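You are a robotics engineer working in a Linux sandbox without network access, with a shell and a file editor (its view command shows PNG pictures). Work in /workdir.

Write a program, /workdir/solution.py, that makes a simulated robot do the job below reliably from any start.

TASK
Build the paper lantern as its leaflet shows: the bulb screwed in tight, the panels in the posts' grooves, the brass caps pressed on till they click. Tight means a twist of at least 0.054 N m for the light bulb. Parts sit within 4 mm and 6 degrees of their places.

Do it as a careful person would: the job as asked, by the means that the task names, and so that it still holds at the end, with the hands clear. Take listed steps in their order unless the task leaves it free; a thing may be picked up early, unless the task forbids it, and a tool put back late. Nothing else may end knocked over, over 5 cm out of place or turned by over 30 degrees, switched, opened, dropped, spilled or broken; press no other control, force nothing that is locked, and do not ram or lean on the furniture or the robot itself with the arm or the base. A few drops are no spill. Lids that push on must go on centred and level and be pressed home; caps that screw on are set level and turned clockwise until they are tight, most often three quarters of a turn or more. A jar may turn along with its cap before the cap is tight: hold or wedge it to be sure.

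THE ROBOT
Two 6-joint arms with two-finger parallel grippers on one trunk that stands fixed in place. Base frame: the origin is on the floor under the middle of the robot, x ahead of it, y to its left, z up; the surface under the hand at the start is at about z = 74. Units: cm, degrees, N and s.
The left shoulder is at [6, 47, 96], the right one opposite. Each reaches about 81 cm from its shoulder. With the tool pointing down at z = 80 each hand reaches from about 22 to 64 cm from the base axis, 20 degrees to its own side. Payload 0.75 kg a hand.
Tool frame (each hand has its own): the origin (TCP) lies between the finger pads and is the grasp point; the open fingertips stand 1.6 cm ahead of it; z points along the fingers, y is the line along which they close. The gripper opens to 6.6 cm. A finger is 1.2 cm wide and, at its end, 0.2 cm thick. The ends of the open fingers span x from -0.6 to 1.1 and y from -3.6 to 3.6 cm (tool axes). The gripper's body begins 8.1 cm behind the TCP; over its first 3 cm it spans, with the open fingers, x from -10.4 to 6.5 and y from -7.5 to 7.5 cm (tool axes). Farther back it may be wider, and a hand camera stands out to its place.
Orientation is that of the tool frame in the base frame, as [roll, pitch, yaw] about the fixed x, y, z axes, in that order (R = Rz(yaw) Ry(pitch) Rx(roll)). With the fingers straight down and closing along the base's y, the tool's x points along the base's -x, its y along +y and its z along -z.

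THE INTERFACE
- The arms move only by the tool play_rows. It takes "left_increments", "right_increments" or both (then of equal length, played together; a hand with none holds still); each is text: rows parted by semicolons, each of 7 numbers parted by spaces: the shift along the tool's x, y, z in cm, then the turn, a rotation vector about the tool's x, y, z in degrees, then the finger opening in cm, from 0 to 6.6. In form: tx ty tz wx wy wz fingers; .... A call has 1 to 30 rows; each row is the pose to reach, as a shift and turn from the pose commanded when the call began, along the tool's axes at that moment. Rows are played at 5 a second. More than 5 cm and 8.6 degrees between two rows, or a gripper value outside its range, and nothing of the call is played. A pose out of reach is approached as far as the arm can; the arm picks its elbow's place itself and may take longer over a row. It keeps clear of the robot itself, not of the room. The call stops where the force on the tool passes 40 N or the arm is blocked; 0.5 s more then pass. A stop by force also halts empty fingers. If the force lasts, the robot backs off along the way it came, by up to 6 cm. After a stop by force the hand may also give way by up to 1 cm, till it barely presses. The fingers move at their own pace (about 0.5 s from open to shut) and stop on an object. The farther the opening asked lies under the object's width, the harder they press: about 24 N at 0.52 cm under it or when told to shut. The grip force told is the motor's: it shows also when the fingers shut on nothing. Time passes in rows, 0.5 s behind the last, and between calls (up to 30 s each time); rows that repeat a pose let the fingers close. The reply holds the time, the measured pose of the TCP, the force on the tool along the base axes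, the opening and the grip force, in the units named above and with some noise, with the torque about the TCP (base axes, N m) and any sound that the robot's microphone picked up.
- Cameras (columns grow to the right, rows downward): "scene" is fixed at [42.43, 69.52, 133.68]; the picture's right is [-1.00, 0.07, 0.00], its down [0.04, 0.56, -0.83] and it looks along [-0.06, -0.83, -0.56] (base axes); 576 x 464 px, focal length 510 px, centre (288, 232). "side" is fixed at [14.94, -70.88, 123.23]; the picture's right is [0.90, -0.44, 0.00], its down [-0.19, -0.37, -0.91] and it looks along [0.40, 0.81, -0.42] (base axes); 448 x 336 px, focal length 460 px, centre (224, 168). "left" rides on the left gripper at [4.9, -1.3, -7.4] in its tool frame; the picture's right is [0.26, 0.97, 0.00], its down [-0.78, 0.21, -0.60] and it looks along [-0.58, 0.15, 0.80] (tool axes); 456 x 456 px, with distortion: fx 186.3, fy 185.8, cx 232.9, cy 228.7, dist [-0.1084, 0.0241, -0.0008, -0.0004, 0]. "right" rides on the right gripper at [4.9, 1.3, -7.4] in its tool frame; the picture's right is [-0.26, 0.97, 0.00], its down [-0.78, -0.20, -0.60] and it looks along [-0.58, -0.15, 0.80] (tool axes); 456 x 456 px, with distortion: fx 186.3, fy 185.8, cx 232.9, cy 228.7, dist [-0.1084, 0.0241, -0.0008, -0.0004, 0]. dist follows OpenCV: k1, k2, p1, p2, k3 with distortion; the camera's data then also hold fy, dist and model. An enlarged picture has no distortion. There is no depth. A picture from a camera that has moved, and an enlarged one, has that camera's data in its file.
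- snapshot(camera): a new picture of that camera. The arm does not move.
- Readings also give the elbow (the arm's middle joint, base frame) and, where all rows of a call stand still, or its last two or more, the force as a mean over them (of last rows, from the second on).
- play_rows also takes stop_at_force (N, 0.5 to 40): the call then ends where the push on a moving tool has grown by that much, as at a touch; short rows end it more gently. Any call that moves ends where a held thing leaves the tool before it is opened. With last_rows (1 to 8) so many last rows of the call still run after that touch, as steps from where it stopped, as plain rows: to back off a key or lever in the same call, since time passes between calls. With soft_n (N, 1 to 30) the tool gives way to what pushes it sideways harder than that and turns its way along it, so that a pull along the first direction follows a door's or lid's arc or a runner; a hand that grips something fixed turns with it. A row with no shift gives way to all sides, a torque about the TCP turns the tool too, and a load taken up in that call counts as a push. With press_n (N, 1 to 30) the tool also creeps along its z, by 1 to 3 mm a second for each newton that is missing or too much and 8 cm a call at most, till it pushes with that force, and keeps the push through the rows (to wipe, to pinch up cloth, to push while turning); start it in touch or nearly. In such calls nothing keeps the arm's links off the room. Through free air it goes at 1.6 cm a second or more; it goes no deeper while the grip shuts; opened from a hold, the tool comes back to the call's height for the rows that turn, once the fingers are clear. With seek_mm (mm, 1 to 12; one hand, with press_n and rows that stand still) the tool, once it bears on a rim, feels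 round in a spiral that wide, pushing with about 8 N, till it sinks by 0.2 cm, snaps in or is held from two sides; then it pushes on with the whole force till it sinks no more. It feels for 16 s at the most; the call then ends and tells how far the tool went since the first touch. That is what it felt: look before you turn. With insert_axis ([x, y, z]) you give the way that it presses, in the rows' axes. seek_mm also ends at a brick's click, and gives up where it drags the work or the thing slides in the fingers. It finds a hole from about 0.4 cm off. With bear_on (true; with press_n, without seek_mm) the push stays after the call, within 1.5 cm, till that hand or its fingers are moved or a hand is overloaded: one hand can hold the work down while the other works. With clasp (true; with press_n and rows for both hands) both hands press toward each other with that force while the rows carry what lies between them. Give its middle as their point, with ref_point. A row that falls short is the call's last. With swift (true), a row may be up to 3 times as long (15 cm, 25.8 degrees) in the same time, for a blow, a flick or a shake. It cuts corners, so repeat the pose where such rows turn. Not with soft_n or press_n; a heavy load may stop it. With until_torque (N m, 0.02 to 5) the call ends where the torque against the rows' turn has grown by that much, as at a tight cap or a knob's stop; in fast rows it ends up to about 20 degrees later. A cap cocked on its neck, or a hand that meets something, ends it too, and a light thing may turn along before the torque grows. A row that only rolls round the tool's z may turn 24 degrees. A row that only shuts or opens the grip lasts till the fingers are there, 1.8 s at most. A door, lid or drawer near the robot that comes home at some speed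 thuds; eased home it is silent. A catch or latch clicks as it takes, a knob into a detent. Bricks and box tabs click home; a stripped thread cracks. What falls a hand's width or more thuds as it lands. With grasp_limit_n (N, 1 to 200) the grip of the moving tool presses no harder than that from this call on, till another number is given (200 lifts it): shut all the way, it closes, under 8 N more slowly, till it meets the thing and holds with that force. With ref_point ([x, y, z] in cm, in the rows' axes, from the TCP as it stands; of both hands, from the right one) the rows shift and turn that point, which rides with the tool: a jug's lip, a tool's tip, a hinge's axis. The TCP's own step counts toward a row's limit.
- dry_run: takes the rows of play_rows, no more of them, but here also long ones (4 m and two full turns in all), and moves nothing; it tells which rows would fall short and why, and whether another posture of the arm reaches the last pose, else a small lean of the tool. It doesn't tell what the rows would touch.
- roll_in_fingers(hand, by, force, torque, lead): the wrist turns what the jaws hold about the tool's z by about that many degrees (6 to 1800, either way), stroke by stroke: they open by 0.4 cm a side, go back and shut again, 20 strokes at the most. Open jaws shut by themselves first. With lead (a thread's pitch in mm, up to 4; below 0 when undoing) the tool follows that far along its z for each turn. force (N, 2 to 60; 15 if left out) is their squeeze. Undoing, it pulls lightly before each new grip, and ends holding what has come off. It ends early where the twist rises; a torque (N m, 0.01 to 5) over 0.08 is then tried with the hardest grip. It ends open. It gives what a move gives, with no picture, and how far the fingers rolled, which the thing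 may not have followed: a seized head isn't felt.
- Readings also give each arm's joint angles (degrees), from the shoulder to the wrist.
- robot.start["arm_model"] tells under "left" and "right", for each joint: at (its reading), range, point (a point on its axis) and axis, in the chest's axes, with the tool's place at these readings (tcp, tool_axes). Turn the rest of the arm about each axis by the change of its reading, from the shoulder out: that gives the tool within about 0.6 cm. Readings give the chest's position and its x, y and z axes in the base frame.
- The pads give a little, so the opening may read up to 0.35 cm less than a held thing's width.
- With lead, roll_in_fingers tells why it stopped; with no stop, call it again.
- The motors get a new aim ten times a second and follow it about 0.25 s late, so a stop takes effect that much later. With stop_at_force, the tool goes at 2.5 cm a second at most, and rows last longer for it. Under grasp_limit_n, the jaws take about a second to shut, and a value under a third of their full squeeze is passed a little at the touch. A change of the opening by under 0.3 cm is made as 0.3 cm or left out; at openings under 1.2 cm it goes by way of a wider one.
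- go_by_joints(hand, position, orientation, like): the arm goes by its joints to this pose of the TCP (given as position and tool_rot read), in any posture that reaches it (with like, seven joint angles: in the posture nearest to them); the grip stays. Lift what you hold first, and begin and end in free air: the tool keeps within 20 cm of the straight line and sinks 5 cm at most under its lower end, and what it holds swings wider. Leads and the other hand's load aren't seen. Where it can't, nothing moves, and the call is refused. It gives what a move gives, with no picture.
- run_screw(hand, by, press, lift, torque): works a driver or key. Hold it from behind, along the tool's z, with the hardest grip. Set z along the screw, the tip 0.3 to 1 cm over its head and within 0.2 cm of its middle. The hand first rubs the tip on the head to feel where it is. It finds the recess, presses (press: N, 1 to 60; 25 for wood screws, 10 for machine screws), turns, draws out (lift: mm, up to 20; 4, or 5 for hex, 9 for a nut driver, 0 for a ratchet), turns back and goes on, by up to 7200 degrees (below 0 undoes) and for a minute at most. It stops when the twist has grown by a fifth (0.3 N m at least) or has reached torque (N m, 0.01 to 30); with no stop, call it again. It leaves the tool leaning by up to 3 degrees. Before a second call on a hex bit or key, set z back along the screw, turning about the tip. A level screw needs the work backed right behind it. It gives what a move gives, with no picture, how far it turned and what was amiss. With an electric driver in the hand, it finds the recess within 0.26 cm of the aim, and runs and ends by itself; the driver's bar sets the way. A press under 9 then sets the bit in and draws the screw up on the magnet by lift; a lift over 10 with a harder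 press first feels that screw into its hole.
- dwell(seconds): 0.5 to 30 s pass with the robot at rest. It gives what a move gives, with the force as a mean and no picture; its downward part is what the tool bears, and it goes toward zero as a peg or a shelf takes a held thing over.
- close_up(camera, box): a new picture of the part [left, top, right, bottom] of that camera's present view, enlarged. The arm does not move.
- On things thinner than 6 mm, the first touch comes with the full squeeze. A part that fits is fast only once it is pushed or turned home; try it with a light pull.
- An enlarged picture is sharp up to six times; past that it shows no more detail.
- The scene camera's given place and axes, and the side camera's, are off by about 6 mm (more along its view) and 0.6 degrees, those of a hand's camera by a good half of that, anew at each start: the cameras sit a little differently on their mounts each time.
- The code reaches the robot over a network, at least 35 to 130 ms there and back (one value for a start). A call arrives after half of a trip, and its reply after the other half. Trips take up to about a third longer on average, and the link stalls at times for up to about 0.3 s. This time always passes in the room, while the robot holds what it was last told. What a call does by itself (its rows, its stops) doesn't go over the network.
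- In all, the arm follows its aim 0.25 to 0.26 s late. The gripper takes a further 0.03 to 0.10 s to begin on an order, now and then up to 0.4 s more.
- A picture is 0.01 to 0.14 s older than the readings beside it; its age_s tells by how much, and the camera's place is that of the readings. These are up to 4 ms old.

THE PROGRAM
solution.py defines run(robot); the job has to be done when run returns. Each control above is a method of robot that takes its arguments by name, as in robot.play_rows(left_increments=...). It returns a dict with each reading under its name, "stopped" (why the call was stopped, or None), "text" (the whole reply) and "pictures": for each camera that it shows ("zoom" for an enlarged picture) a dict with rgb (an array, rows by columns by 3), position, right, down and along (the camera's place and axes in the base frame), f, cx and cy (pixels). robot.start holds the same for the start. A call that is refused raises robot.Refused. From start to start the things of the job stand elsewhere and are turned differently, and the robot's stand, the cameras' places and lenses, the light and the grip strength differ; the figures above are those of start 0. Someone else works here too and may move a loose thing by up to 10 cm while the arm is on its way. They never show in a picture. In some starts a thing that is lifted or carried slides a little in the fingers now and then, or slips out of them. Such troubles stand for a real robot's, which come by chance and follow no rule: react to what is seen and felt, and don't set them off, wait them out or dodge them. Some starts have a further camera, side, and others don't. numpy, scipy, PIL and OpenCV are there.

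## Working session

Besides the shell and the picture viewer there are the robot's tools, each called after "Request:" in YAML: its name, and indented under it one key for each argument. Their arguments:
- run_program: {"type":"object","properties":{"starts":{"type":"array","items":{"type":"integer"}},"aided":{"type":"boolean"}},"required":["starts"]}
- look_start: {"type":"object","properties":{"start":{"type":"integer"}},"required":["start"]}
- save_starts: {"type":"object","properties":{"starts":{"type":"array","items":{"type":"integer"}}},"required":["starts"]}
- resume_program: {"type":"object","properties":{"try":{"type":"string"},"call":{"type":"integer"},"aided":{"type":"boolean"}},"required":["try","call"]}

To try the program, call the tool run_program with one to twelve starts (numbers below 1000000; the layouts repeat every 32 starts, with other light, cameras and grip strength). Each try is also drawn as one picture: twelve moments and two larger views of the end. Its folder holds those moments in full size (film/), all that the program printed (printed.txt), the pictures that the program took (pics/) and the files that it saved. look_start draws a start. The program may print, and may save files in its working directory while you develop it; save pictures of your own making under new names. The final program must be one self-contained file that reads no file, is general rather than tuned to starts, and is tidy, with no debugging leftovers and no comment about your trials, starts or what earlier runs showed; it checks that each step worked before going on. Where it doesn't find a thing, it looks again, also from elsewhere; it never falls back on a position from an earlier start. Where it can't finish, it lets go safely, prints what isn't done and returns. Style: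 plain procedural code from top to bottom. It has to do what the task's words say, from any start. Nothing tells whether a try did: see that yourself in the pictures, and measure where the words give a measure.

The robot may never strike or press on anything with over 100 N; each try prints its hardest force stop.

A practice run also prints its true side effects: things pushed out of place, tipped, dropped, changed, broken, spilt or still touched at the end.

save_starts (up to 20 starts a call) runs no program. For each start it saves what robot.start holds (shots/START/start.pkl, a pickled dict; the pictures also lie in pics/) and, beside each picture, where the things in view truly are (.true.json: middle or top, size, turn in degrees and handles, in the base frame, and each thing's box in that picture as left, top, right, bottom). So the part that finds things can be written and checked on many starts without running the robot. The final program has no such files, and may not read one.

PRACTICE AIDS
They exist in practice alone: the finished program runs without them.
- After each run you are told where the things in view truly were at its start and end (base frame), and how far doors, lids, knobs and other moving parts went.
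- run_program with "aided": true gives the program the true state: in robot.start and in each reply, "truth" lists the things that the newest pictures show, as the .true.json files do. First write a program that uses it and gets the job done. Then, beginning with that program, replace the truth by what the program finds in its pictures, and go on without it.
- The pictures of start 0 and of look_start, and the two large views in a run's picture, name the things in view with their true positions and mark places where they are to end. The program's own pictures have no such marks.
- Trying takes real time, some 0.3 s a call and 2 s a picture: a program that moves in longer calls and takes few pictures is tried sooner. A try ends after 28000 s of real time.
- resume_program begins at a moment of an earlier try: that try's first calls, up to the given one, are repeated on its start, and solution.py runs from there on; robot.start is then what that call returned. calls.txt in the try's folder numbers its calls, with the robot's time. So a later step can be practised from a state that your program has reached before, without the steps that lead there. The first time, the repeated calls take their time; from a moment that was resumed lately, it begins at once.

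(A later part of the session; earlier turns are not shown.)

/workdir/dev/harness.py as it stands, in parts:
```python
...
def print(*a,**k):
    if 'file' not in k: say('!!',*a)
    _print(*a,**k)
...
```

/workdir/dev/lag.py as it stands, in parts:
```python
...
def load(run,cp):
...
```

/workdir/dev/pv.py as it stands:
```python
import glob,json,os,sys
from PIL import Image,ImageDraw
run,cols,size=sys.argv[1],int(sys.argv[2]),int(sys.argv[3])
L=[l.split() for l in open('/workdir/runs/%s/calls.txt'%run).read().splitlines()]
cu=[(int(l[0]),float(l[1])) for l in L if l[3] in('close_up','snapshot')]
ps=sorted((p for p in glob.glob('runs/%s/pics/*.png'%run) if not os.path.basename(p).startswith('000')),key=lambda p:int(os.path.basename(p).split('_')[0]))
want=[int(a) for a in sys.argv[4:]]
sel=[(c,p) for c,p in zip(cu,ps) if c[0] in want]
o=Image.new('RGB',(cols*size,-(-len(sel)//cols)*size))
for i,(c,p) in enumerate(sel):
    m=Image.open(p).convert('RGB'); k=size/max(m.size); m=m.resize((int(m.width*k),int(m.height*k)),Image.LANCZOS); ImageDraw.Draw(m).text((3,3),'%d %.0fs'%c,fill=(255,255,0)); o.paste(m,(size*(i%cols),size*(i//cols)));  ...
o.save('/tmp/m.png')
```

View /tmp/m.png

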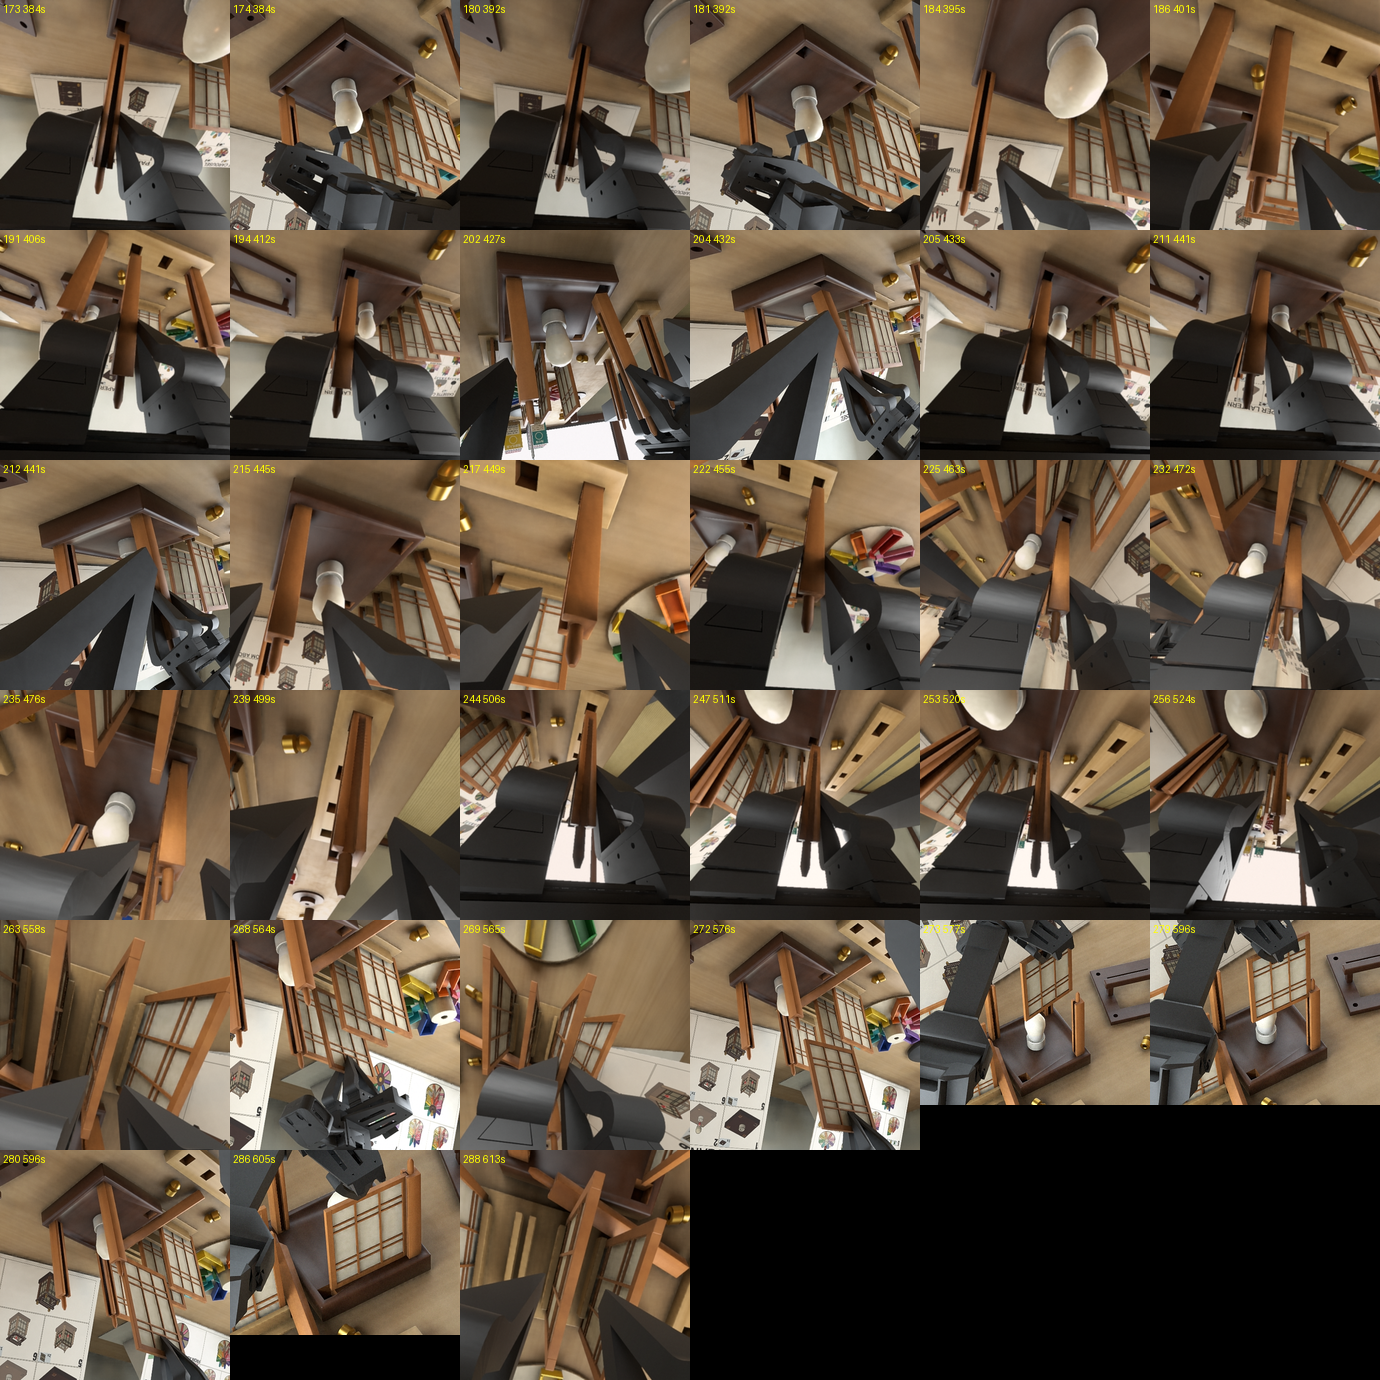

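```bash
cd /workdir && python3 dev/pv.py 060_start187 2 680 244 247 253 256; python3 - <<'E'
import json,numpy as np,glob,os
np.set_printoptions(precision=2,suppress=True)
L=[l.split() for l in open('/workdir/runs/060_start187/calls.txt')]
cu=[int(l[0]) for l in L if l[3] in('close_up','snapshot')]
ps=sorted((p for p in glob.glob('/workdir/runs/060_start187/pics/*.json') if not os.path.basename(p).startswith('000')),key=lambda p:int(os.path.basename(p).split('_')[0]))
C=np.eye(4); C[:3,0]=[.26,.97,0];C[:3,1]=[-.78,.21,-.6];C[:3,2]=[-.58,.15,.8];C[:3,3]=[4.9,-1.3,-7.4]
for n in (239,244,247,253,256,217,222,225,232,235):
    j=json.load(open(ps[cu.index(n)]))
    P=np.eye(4);P[:3,0]=j['right'];P[:3,1]=j['down'];P[:3,2]=j['along'];P[:3,3]=j['position']
    T=P@np.linalg.inv(C); print(n,T[:3,3],T[:3,2],T[:3,1])
E
```

```text
(244, 505.6) runs/060_start187/pics/280_zoom.png
(247, 510.9) runs/060_start187/pics/283_zoom.png
(253, 520.4) runs/060_start187/pics/290_zoom.png
(256, 523.8) runs/060_start187/pics/293_zoom.png
239 [30.48  6.71 89.75] [-0.06  0.33 -0.94] [-0.99 -0.01  0.05]
244 [30.44  8.58 89.65] [-0.05  0.34 -0.94] [-1.   -0.02  0.04]
247 [41.78 11.67 88.9 ] [-0.14  0.44 -0.89] [-0.98  0.02  0.16]
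253 [40.99 12.28 85.97] [-0.05  0.34 -0.94] [-0.99  0.02  0.05]
256 [41.06 10.77 90.12] [-0.05  0.34 -0.94] [-0.99  0.02  0.06]
217 [29.22 23.91 90.77] [ 0.31  0.   -0.95] [-0.  1. -0.]
222 [30.69 23.93 91.2 ] [ 0.32  0.01 -0.95] [-0.  1. -0.]
225 [53.09 12.39 90.77] [-0.12 -0.46 -0.88] [ 0.99 -0.05 -0.11]
232 [52.01 11.43 87.76] [-0.02 -0.36 -0.93] [ 1.   -0.04 -0.01]
235 [51.93 12.92 91.96] [-0.02 -0.36 -0.93] [ 1.   -0.04 -0.02]
```

View /tmp/m.png

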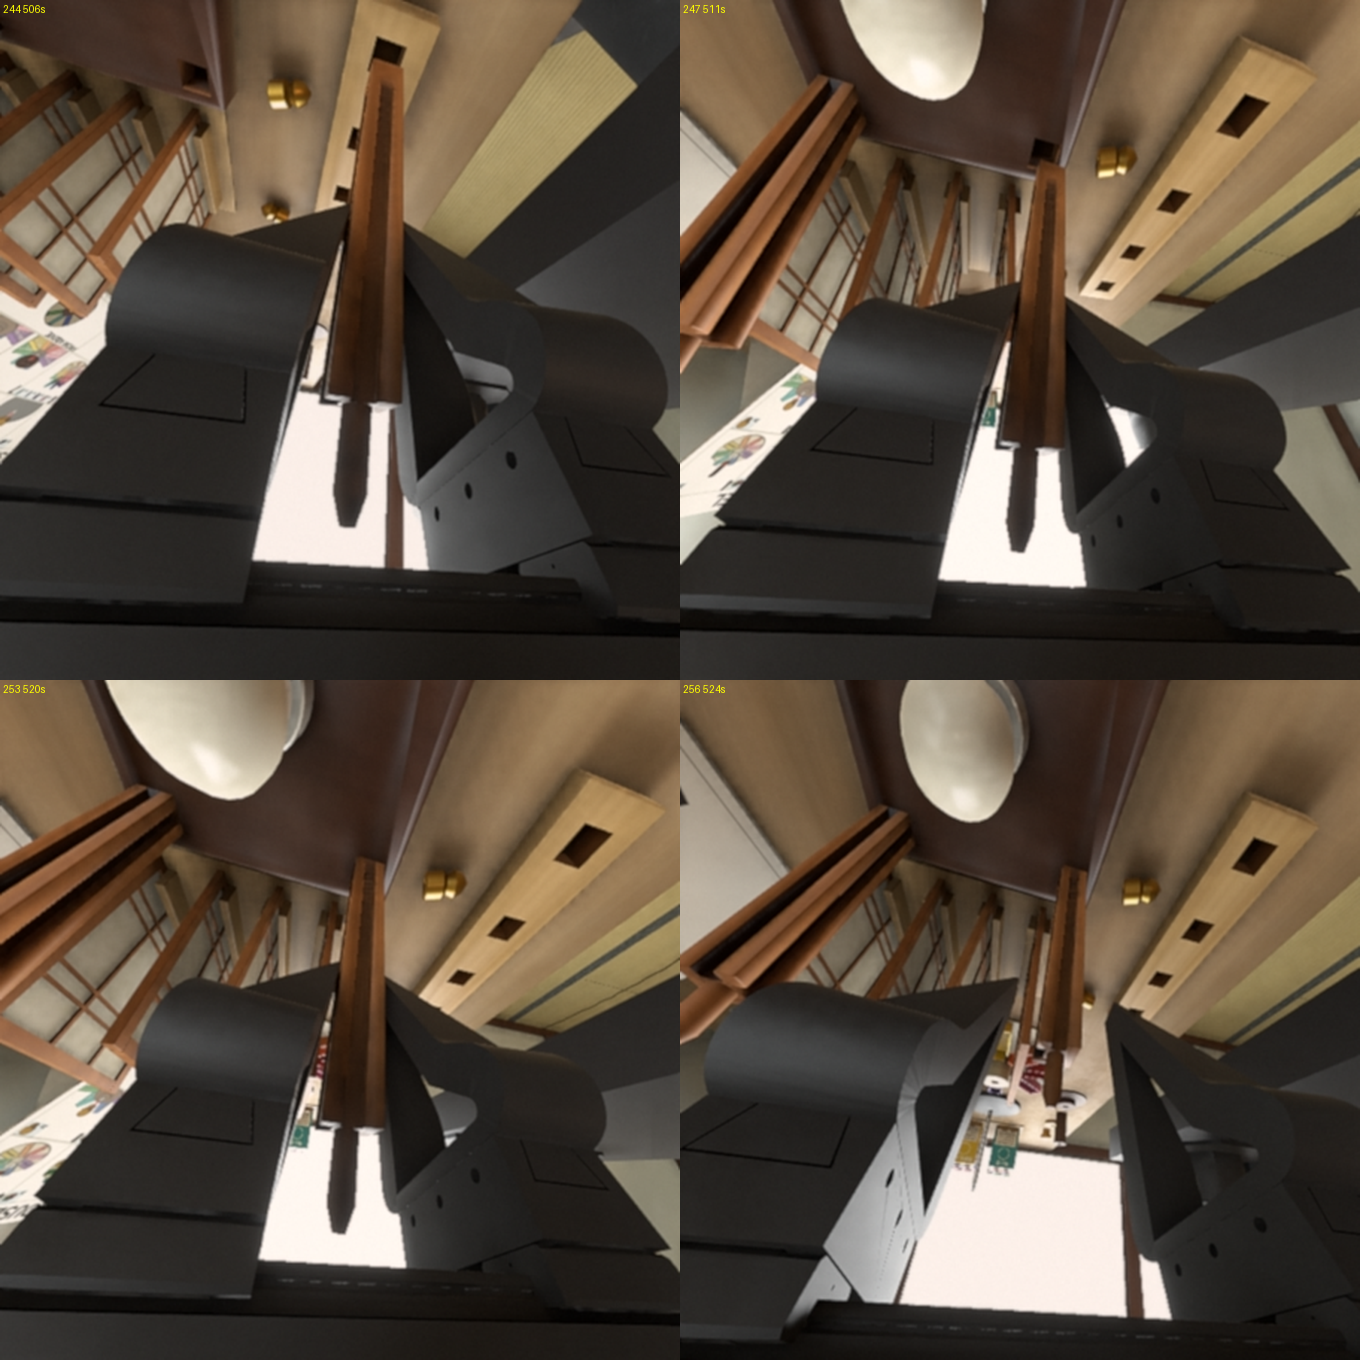

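```bash
cd /workdir && wc -l src/* && cat src/l_job.py
```

```text
   180 src/a_geometry.py
   162 src/b_shapes.py
   231 src/c_edges.py
   188 src/d_estimate.py
   253 src/e_motion.py
   264 src/f_looking.py
   439 src/g_finding.py
   202 src/h_grips.py
   304 src/i_handling.py
   409 src/j_steps.py
   278 src/k_site.py
   202 src/l_job.py
  3112 total


# ---------------------------------------------------------------- the job

SETTERS = {"bulb": set_bulb, "post": set_post, "panel": set_panel, "frame": set_top_frame, "cap": set_cap}
FASTENERS = {"bulb": screw_bulb, "cap": press_caps}


def park(cell):
    for hand in HANDS:
        travel(cell, hand, PARKED[hand], opening=None if cell["arms"][hand]["holds"] else 6.6)


def find(cell, names):
    missing = find_parts(cell, [name for name in names if name not in cell["poses"]])
    insist(not missing, " and ".join(missing) + " not found")


def survey(cell):
    """Finds the kit, and learns from the base where the hands and the cameras really are."""
    persist(cell, find, ["base"])
    for camera in fixed_cameras(cell):
        look(cell, camera, ["base"], round_about(corners_of(cell, "base"), 3))
    persist(cell, find, ["racks"])
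    fill_racks(cell)
    for hand in HANDS:
        persist(cell, calibrate, hand)
        travel(cell, hand, PARKED[hand])
    persist(cell, locate_racks)
    persist(cell, read_grooves)
    park(cell)
    persist(cell, check_places, ["base"])
    check_cameras(cell)
    persist(cell, find, KIT)


def easiest_order(cell, kind, names, seats):
    """The ease of fitting all these parts, and the part and the seat to begin with.

    Posts and panels that are fitted stand in the way of the next ones, so their order is thought through.
    Where it makes no odds, the posts that are far from the arms come first.
    """
    goals = [seat(cell, GOALS[kind][k]) for k in seats]
    moves = [[best_move(cell, name, places, drop_costs(places), RISE[kind]) for places in goals] for name in names]
    eases = np.array([[max(move[0], -HOPELESS) for move in row] for row in moves])
    if eases.min() < (0 if kind in RESTS else -LAST_RESORT) and len(seats) > 1:
        eases = np.maximum(eases, relay_guess(cell, names, goals).max(2))
    hopes = {}
    for order in itertools.permutations(range(len(seats))):
        for pair in enumerate(order):
            hopes[pair] = max(hopes.get(pair, -np.inf), eases[range(len(names)), order].sum())
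    best = (-np.inf,)
    for n, k in sorted(hopes, key=lambda pair: -10 * hopes[pair] - eases[pair] / 3 - (kind == "post") * np.linalg.norm(
            goals[pair[1]][0, :2, 3] - SHOULDER[moves[pair[0]][pair[1]][1]][:2, 3])):
        if kind in RESTS or len(seats) == 1:
            return hopes[n, k], names[n], seats[k]
        if hopes[n, k] > best[0] + 2:
            later = copy_of(cell)
            later["poses"][names[n]], later["parents"][names[n]] = GOALS[kind][seats[k]][0], "base"
            rest = easiest_order(later, kind, names[:n] + names[n + 1:], seats[:k] + seats[k + 1:])[0]
            best = max(best, (eases[n, k] + rest, names[n], seats[k]))
    return best


def open_seats(cell, kind):
    return [k for k in range(len(GOALS[kind])) if (kind, k) not in cell["fitted"]]


def next_pair(cell, kind):
    """Which part to fit next, and at which seat. A part that has left its place keeps its seat."""
    names = [name for name in KIT if kind_of(name) == kind and name not in cell["fitted"].values()]
    for name in names:
        if cell["parents"][name] not in (None, "racks"):
            return name, cell["bound for"]
    _, name, cell["bound for"] = easiest_order(cell, kind, names, open_seats(cell, kind))
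    return name, cell["bound for"]


def is_seated(cell, name, k):
    """Looks whether a part that has been let go of is at its seat. If it seems not to be, a hand looks again."""
    kind, parent, left_at = kind_of(name), cell["parents"][name], cell["poses"][name]
    for helper, tolerance in ((None, 0.1), (nearest_free_hand(cell, name), 0.04)):
        if helper:
            set_frame(cell, name, left_at, doubt(0.25, 2), parent)
        seen = sharpen(cell, name, parent, shape_of(name)["boxes"][0], tolerance, [parent, name], helper)[name]
        place = on_frame(cell, GOALS[kind][k][0]) if kind == "cap" else seat(cell, GOALS[kind][k][0])
        offset = inverse(place) @ pose_of(cell, name)
        aside, above = np.hypot(*offset[:2, 3]), abs(offset[2, 3])
        limit = 0.6 if kind in LYING else 0.38 if helper else 0.3
        if seen and aside < max(limit, 0.4) and above < limit and offset[2, 2] > np.cos(10 * DEG):
            return True
    if not seen:
        lose(cell, name)
    return False


def fit_next(cell, kind):
    locate_lost(cell)
    if kind == "frame" and not holder_of(cell, kind):
        make_way(cell)
    name, k = next_pair(cell, kind)
    SETTERS[kind](cell, name, k)
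    insist(is_seated(cell, name, k), f"{name} is not at its seat")
    cell["fitted"][kind, k] = name


def back_off(cell):
    """Opens empty hands and takes the hands out of close quarters."""
    for hand in HANDS:
        arm, tool = cell["arms"][hand], pose_of(cell, hand)
        if gaps(arm_at(cell, hand, joints(cell, hand)[None]), room(cell))[0] < 1:
            if not arm["holds"]:
                set_fingers(cell, hand, min(6.6, max(arm["opening"], arm["width"] + 1.2)))
            go_straight(cell, hand, shift(0, 0, 2) @ tool if arm["holds"] else tool @ shift(0, 0, -3))


def put_back(cell):
    """Puts a held part that can lie on the table back where it came from."""
    for hand in HANDS:
        name = cell["arms"][hand]["holds"]
        if name and kind_of(name) in RESTS:
            pose, parent = cell["rested"][name]
            put_down(cell, hand, pose_of(cell, parent) @ pose)


def empty_hands(cell, slots):
    """Puts what the hands hold into its slot of the racks if it has one, and otherwise on a free place."""
    for hand in HANDS:
        name = cell["arms"][hand]["holds"]
        if name == "base":
            leave_base(cell, hand)
        elif name in slots:
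            put, turns = (rack_post, 4) if kind_of(name) == "post" else (put_down, 2)
            places = pose_of(cell, "racks") @ slots[name] @ turn_z(all_round(turns))
            free = room_at(cell, hand, places)
            insist(free.max() > -0.2, f"{name} is held so that it cannot go back into its rack")
            put(cell, hand, places[np.argmax(free)])
        elif name:
            places = resting_places(cell, name, 1.5, 600)
            eases = ease(cell, hand, name, places, "held", 0)
            insist(eases.max() > -np.inf, f"there is no place for {name}")
            put_down(cell, hand, places[np.argmax(eases)])


def persist(cell, step, *arguments):
    """Does a step, and begins it again where it meets trouble. Gives what the step gives."""
    for attempt in range(7):
        try:
            set_scenery(cell)
            right_panels(cell)
            if attempt:
                back_off(cell)
            if attempt in (2, 4):
                put_back(cell)
            if attempt in (3, 5):
                check_places(cell, on_table(cell))
            return step(cell, *arguments)
        except (RuntimeError, ValueError, cell["robot"].Refused) as trouble:
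            print(f"Trouble: {trouble}.")
    raise RuntimeError("a step has failed again and again")


def fit_all(cell, kind):
    """Fits the parts of a kind, and makes the bulb and the caps fast. One that comes off is fitted again."""
    cell["snaps"] = 0
    for _ in range(len(GOALS[kind]) + 3):
        persist(cell, fit_next, kind)
        if kind in FASTENERS:
            persist(cell, FASTENERS[kind])
        if kind == "cap" and not open_seats(cell, kind):
            park(cell)
            if cell["snaps"] < len(GOALS[kind]):
                persist(cell, press_caps)
        if not open_seats(cell, kind):
            return
    raise RuntimeError(f"a {kind} keeps coming off")


def build(cell, done):
    for hand in HANDS:
        restate_aim(cell, hand)
    set_scenery(cell)
    park(cell)
    survey(cell)
    site = take_site(cell)
    for kind in GOALS:
        fit_all(cell, kind)
        done.append(kind)
        if kind == "bulb":
            persist(cell, keep_site, site)


def run(robot):
    cell, done = start_cell(robot), []
    ending = [(persist, [empty_hands, SLOTS]), (persist, [empty_hands, {}]), (back_off, []), (park, [])]
    for stage, arguments in [(build, [done])] + ending:
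        try:
            stage(cell, *arguments)
        except (RuntimeError, ValueError, LookupError, robot.Refused) as trouble:
            print(f"Stopped: {trouble}.")
    left = [kind for kind in GOALS if kind not in done]
    print("Not done: " + ", ".join(left) + "." if left else "The lantern is built.")
```

```bash
cd /workdir && cat src/f_looking.py
```

```text
# ---------------------------------------------------------------- measuring parts in pictures

LEAST_QUALITY = 0.42
END_FOR_END = shift(0, 0, 2.5) @ turn_x(np.pi)


def screens(cell, camera, name):
    """The bodies that may hide a part from a camera."""
    bodies = [(pose_of(cell, other), shape_of(other)["boxes"]) for other in parts(cell) if other != name]
    for hand in HANDS:
        links = link_poses(shoulder(cell, hand), joints(cell, hand))
        if camera == hand + " camera":
            bodies += finger_bodies(links[6], cell["arms"][hand]["width"], np.arange(0, 9.1, 0.75), 0.1)
        else:
            bodies += arm_bodies(hand, links, cell["arms"][hand]["width"])
    return bodies + GROUND + cell["scenery"][:2]


def sighting(cell, camera, name):
    """A part's pose before a camera, its sensitivity and covariance, and the screens in the part's axes."""
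    pose, rows = relation(cell, camera, name)
    back = inverse(pose_of(cell, name))
    return (pose, rows, rows @ cell["doubt"] @ rows.T + PICTURE_DOUBT,
            [(back @ body, boxes) for body, boxes in screens(cell, camera, name)])


def measure(cell, view, name, leeway=None, least_count=0):
    """Improves all estimates by a part's edges in a picture. Gives the match's quality, None if it is hidden.

    Where the match is poor, the part may have moved within the leeway (a covariance).
    """
    pose, rows, spread, hiding = sighting(cell, view["camera"], name)
    shape = PLAIN_POST if name in cell["unread"] else shape_of(name)
    fit = match_shape(view, shape, pose, spread, hiding)
    if fit is None or fit["count"] < least_count:
        return None
    if fit["quality"] < 0.55 and leeway is not None:
        wider = match_shape(view, shape, pose, spread + leeway, hiding)
        enough = wider and wider["count"] > (220 if name == "base" else 60)
        if enough and wider["quality"] > max(0.5, fit["quality"] + 0.15):
            loosen(cell, name, leeway)
            fit, spread = wider, spread + leeway
    if fit["quality"] < LEAST_QUALITY - 0.1 * (name == "racks") or fit["surprise"] > 35:
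        return 0.0
    absorb(cell, rows, spread, fit["information"], fit["twist"])
    return fit["quality"]


def slide_doubt(cell, name, shifts, turns_deg):
    """How a held part may move between the pads. One that is held by its ends may also tilt."""
    tilt = 1.2 + 6 * (abs(cell["poses"][name][1, 2]) > 0.7)
    return doubt((shifts, 0.03, shifts), (tilt, turns_deg, tilt), inverse(cell["poses"][name]))


def resting_doubt(name, pose, shifts, turn_deg):
    """How a part may move on the table."""
    axes = inverse(pose) @ shift(*corners_of_shape(shape_of(name), pose).mean(0))
    return doubt((shifts, shifts, 0.02), (0.1, 0.1, turn_deg), axes) + doubt(0.03, 2) * (kind_of(name) in LYING)


def leeway_of(cell, name):
    """How a part may have moved unnoticed."""
    if cell["parents"][name] in HANDS:
        return slide_doubt(cell, name, 0.7, 8)
    if cell["parents"][name] is None:
        return resting_doubt(name, pose_of(cell, name), 0.7, 7)
    return doubt(0.1, 2)


def zoom_box(cell, camera, points):
    """The box of a camera's picture that shows the points, or as many of them as it can."""
    lens = cell["lenses"][camera]
    pixels = np.clip(to_pixels(lens, apply(inverse(pose_of(cell, camera)), points)), 0, lens["size"])
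    low, high = pixels.min(0), pixels.max(0)
    half = lens["size"] / 2 * np.clip(((high - low) / lens["size"]).max(), 1 / 6, 1)
    middle = np.clip((low + high) / 2, half, lens["size"] - half)
    return np.round(np.r_[middle - half, middle + half]).astype(int)


def round_about(points, radius):
    return (np.reshape(points, (-1, 1, 3)) + radius * np.r_[np.eye(3), -np.eye(3)]).reshape(-1, 3)


def corners_of_shape(shape, pose):
    return apply(pose, list(itertools.product(*zip(shape["boxes"].min((0, 1)), shape["boxes"].max((0, 1))))))


def corners_of(cell, name):
    return corners_of_shape(shape_of(name), pose_of(cell, name))


def take_view(cell, camera, points):
    """An enlarged picture of the place where these points are."""
    reply = listen(cell, cell["robot"].close_up(camera=camera.split()[0], box=zoom_box(cell, camera, points).tolist()))
    return make_view(camera, reply["pictures"]["zoom"])


def check_ends(cell, view, name):
    """From afar a cap looks the same end for end. Takes it the other way round if a picture clearly says so."""
    kept, turned = copy_of(cell), copy_of(cell)
    change_axes(turned, name, END_FOR_END)
    needed = max((measure(kept, view, name, leeway_of(kept, name)) or 0) + 0.15, 0.62)
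    if needed < 0.95 and (measure(turned, view, name, leeway_of(turned, name), 60) or 0) > needed:
        change_axes(cell, name, END_FOR_END)


def may_slide(cell, name):
    return kind_of(name) in ("post", "panel") and cell["parents"][name] in HANDS


def edge_on(cell, camera, name):
    """From 0 to 1, how nearly a camera looks along a held panel, and so cannot tell how it sits in the fingers."""
    across = abs(unit(relation(cell, name, camera)[0][:3, 3])[1])
    return max(1 - 2 * across, 0) * (kind_of(name) == "panel" and may_slide(cell, name))


def measure_slip(cell, view, name):
    """Tries whether a held part has slid down, which its long edges do not show, or a panel has swung far round.

    If so, improves the estimates and gives the match's quality.
    """
    pose, _, spread, hiding = sighting(cell, view["camera"], name)
    held, options = cell["poses"][name], []
    slides = [(shift(0, 0, -way), doubt((0, 0, 0.25 * (way > 0)), 0)) for way in (0, 0.7, 1.4, 2.1)]
    swings = [(inverse(held) @ turn_y(angle * DEG) @ held, leeway_of(cell, name))
              for angle in range(-60, 61, 20) if kind_of(name) == "panel"]
    for guesses in (slides, swings):
        for move, play in [] if options else guesses:
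            fit = match_shape(view, shape_of(name), pose @ move, spread + play,
                              [(inverse(move) @ body, boxes) for body, boxes in hiding])
            if fit and fit["quality"] > (0.55 if play.any() else LEAST_QUALITY):
                options.append(((fit["agree"] - 0.3).sum() - fit["surprise"] - 6 * play.any(), move, play, fit))
    _, move, play, fit = max(options, key=lambda option: option[0], default=(0, *slides[0], None))
    if not play.any():
        return None
    cell["poses"][name] = held @ move
    loosen(cell, name, play)
    absorb(cell, *sighting(cell, view["camera"], name)[1:3], fit["information"], fit["twist"])
    return fit["quality"]


def look(cell, camera, names, points):
    """Measures the parts in one picture of the points. Gives each part's quality."""
    view, qualities = take_view(cell, camera, points), {}
    for name in names:
        if kind_of(name) == "cap" and cell["parents"][name] != "frame" and camera.split()[0] in HANDS:
            check_ends(cell, view, name)
        slipped = may_slide(cell, name) and edge_on(cell, camera, name) < 0.6 and measure_slip(cell, view, name)
        qualities[name] = slipped or measure(cell, view, name, leeway_of(cell, name))
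    return qualities


# ---------------------------------------------------------------- choosing where to look from

def imagine_view(cell, camera, points):
    lens, box = cell["lenses"][camera], zoom_box(cell, camera, points)
    scale = lens["size"][0] / (box[2] - box[0])
    return dict(lens, focal=lens["focal"] * scale, centre=(lens["centre"] - box[:2]) * scale)


def imagine_look(cell, camera, names, points):
    """Lessens the doubts as a picture would. Gives the number of edge samples of each part."""
    view, counts = imagine_view(cell, camera, points), []
    for name in names:
        pose, rows, spread, hiding = sighting(cell, camera, name)
        samples = edge_samples(view, shape_of(name), pose, hiding)
        counts.append(len(samples[0]))
        if counts[-1] >= 30:
            _, normals, motion = sample_motion(view, pose, *samples[:2])
            slopes = (normals[:, None] @ motion)[:, 0]
            absorb(cell, rows, spread, 0.4 * slopes.T @ (slopes / sample_variance(view, pose, samples)[:, None]))
    return counts


def viewpoints(cell, hand, point, distances, margin, keep_off=(), count=40):
    """Postures, well clear of everything, in which the hand's camera has a point in sight."""
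    rng, n = cell["random"], 2500
    mount, base = cell["poses"][hand + " camera"], shoulder(cell, hand)
    azimuth = heading(point - base[:3, 3]) + rng.normal(0, 50 * DEG, n)
    tools = (tool_turn(azimuth, rng.uniform(-25, 60, n) * DEG) @ turn_x(rng.normal(0, 20 * DEG, n))
             @ turn_z(rng.normal(0, 25 * DEG, n)))
    sight = unit(np.c_[rng.uniform(-0.5, 0.5, n), rng.uniform(-0.55, 0.25, n), np.ones(n)])
    target = apply(mount, sight * rng.uniform(*distances, (n, 1)))
    tools[:, :3, 3] = point - (tools[:, :3, :3] @ target[:, :, None])[..., 0]
    qs = posture(base, tools)
    qs = qs[joint_room(qs) > 3 * DEG][:10 * count]
    if len(qs) == 0:
        return qs
    fixed = room(cell, more=other_arm(cell, hand) + list(keep_off))
    return qs[gaps(arm_at(cell, hand, qs), fixed, margin + 0.1) > margin][:count]


def imagine_at(cell, hand, q):
    draft = copy_of(cell)
    set_reading(draft, hand, q - joints(cell, hand) + cell["arms"][hand]["read"])
    return draft


def joint_travel(cell, hand, q):
    return np.linalg.norm((q - joints(cell, hand)) * JOINT_REACH, axis=-1)


def go_look(cell, hand, q):
    return travel(cell, hand, q, hold=1, opening=6.6)


def calibrate(cell, hand):
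    """Looks at the base from very different postures, till the hand's true pose follows from its joints."""
    camera, done = hand + " camera", 0
    for _ in range(14):
        socket, gains = apply(pose_of(cell, "base"), (0, 0, 3)), []
        qs = viewpoints(cell, hand, socket, (20, 42), 5.5 if done < 3 else 4, count=120)
        for q in qs:
            draft = imagine_at(cell, hand, q)
            spread = sighting(draft, camera, "base")[2]
            shown = imagine_look(draft, camera, ["base"], corners_of(cell, "base"))[0]
            gains.append(np.linalg.slogdet(spread)[1] - np.linalg.slogdet(sighting(draft, camera, "base")[2])[1]
                         - 20 * (shown < 400) - joint_travel(cell, hand, q) / (6 if done < 2 else 60))
        if len(qs) and go_look(cell, hand, qs[np.argmax(gains)]):
            check_places(cell, ["base"] * (done < 4))
            border = 1 + 2 * point_doubt(cell, camera, "base", [(0, 0, 0)])
            seen = look(cell, camera, ["base"], round_about(corners_of(cell, "base"), border))["base"]
            done += bool(seen)
            check_places(cell, ["base"] * (not seen))
        if done == 8:
            return
    insist(done > 4, f"the {hand} hand does not see the base")


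def sharpen(cell, name, against, points, tolerance, names, helper=None, keep_off=(), rounds=4, without=()):
    """Looks at the named parts till some points of one are known well against another frame.

    The helper is a hand that may go elsewhere to look. Gives each part's best quality, None if it was hidden.
    """
    qualities, used = dict.fromkeys(names), set(without)
    border = 2.0 if may_slide(cell, name) else 0.6
    for done in range(rounds):
        before = point_doubt(cell, against, name, points)
        if qualities[name] is not None and before < tolerance:
            break
        shown = round_about(np.concatenate([corners_of(cell, part) for part in names]), border)
        options = [(camera, None) for camera in cell["lenses"] if camera not in used]
        if helper:
            middle = apply(pose_of(cell, name), points).mean(0)
            options += [(helper + " camera", q) for q in viewpoints(cell, helper, middle, (14, 34), 3, keep_off, 20)]
        worth = []
        for camera, q in options:
            draft = copy_of(cell) if q is None else imagine_at(cell, helper, q)
            count = imagine_look(draft, camera, names, shown)[names.index(name)]
            after = point_doubt(draft, against, name, points)
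            gain = np.log(max(before, 0.8 * tolerance) / max(after, 0.8 * tolerance))
            effort = 0 if q is None else 0.15 + joint_travel(cell, helper, q) / 400
            first_sight = 0.4 * min(count / 150, 1) * (count >= 30) - 2 * edge_on(draft, camera, name) * (done == 0)
            worth.append(gain + first_sight * (qualities[name] is None) - effort)
        if not options or (done and max(worth) < 0.05):
            break
        camera, q = options[np.argmax(worth)]
        if q is None or go_look(cell, helper, q):
            used.add(camera)
            for part, quality in look(cell, camera, names, shown).items():
                qualities[part] = quality if qualities[part] is None else max(qualities[part], quality or 0)
    return qualities
```

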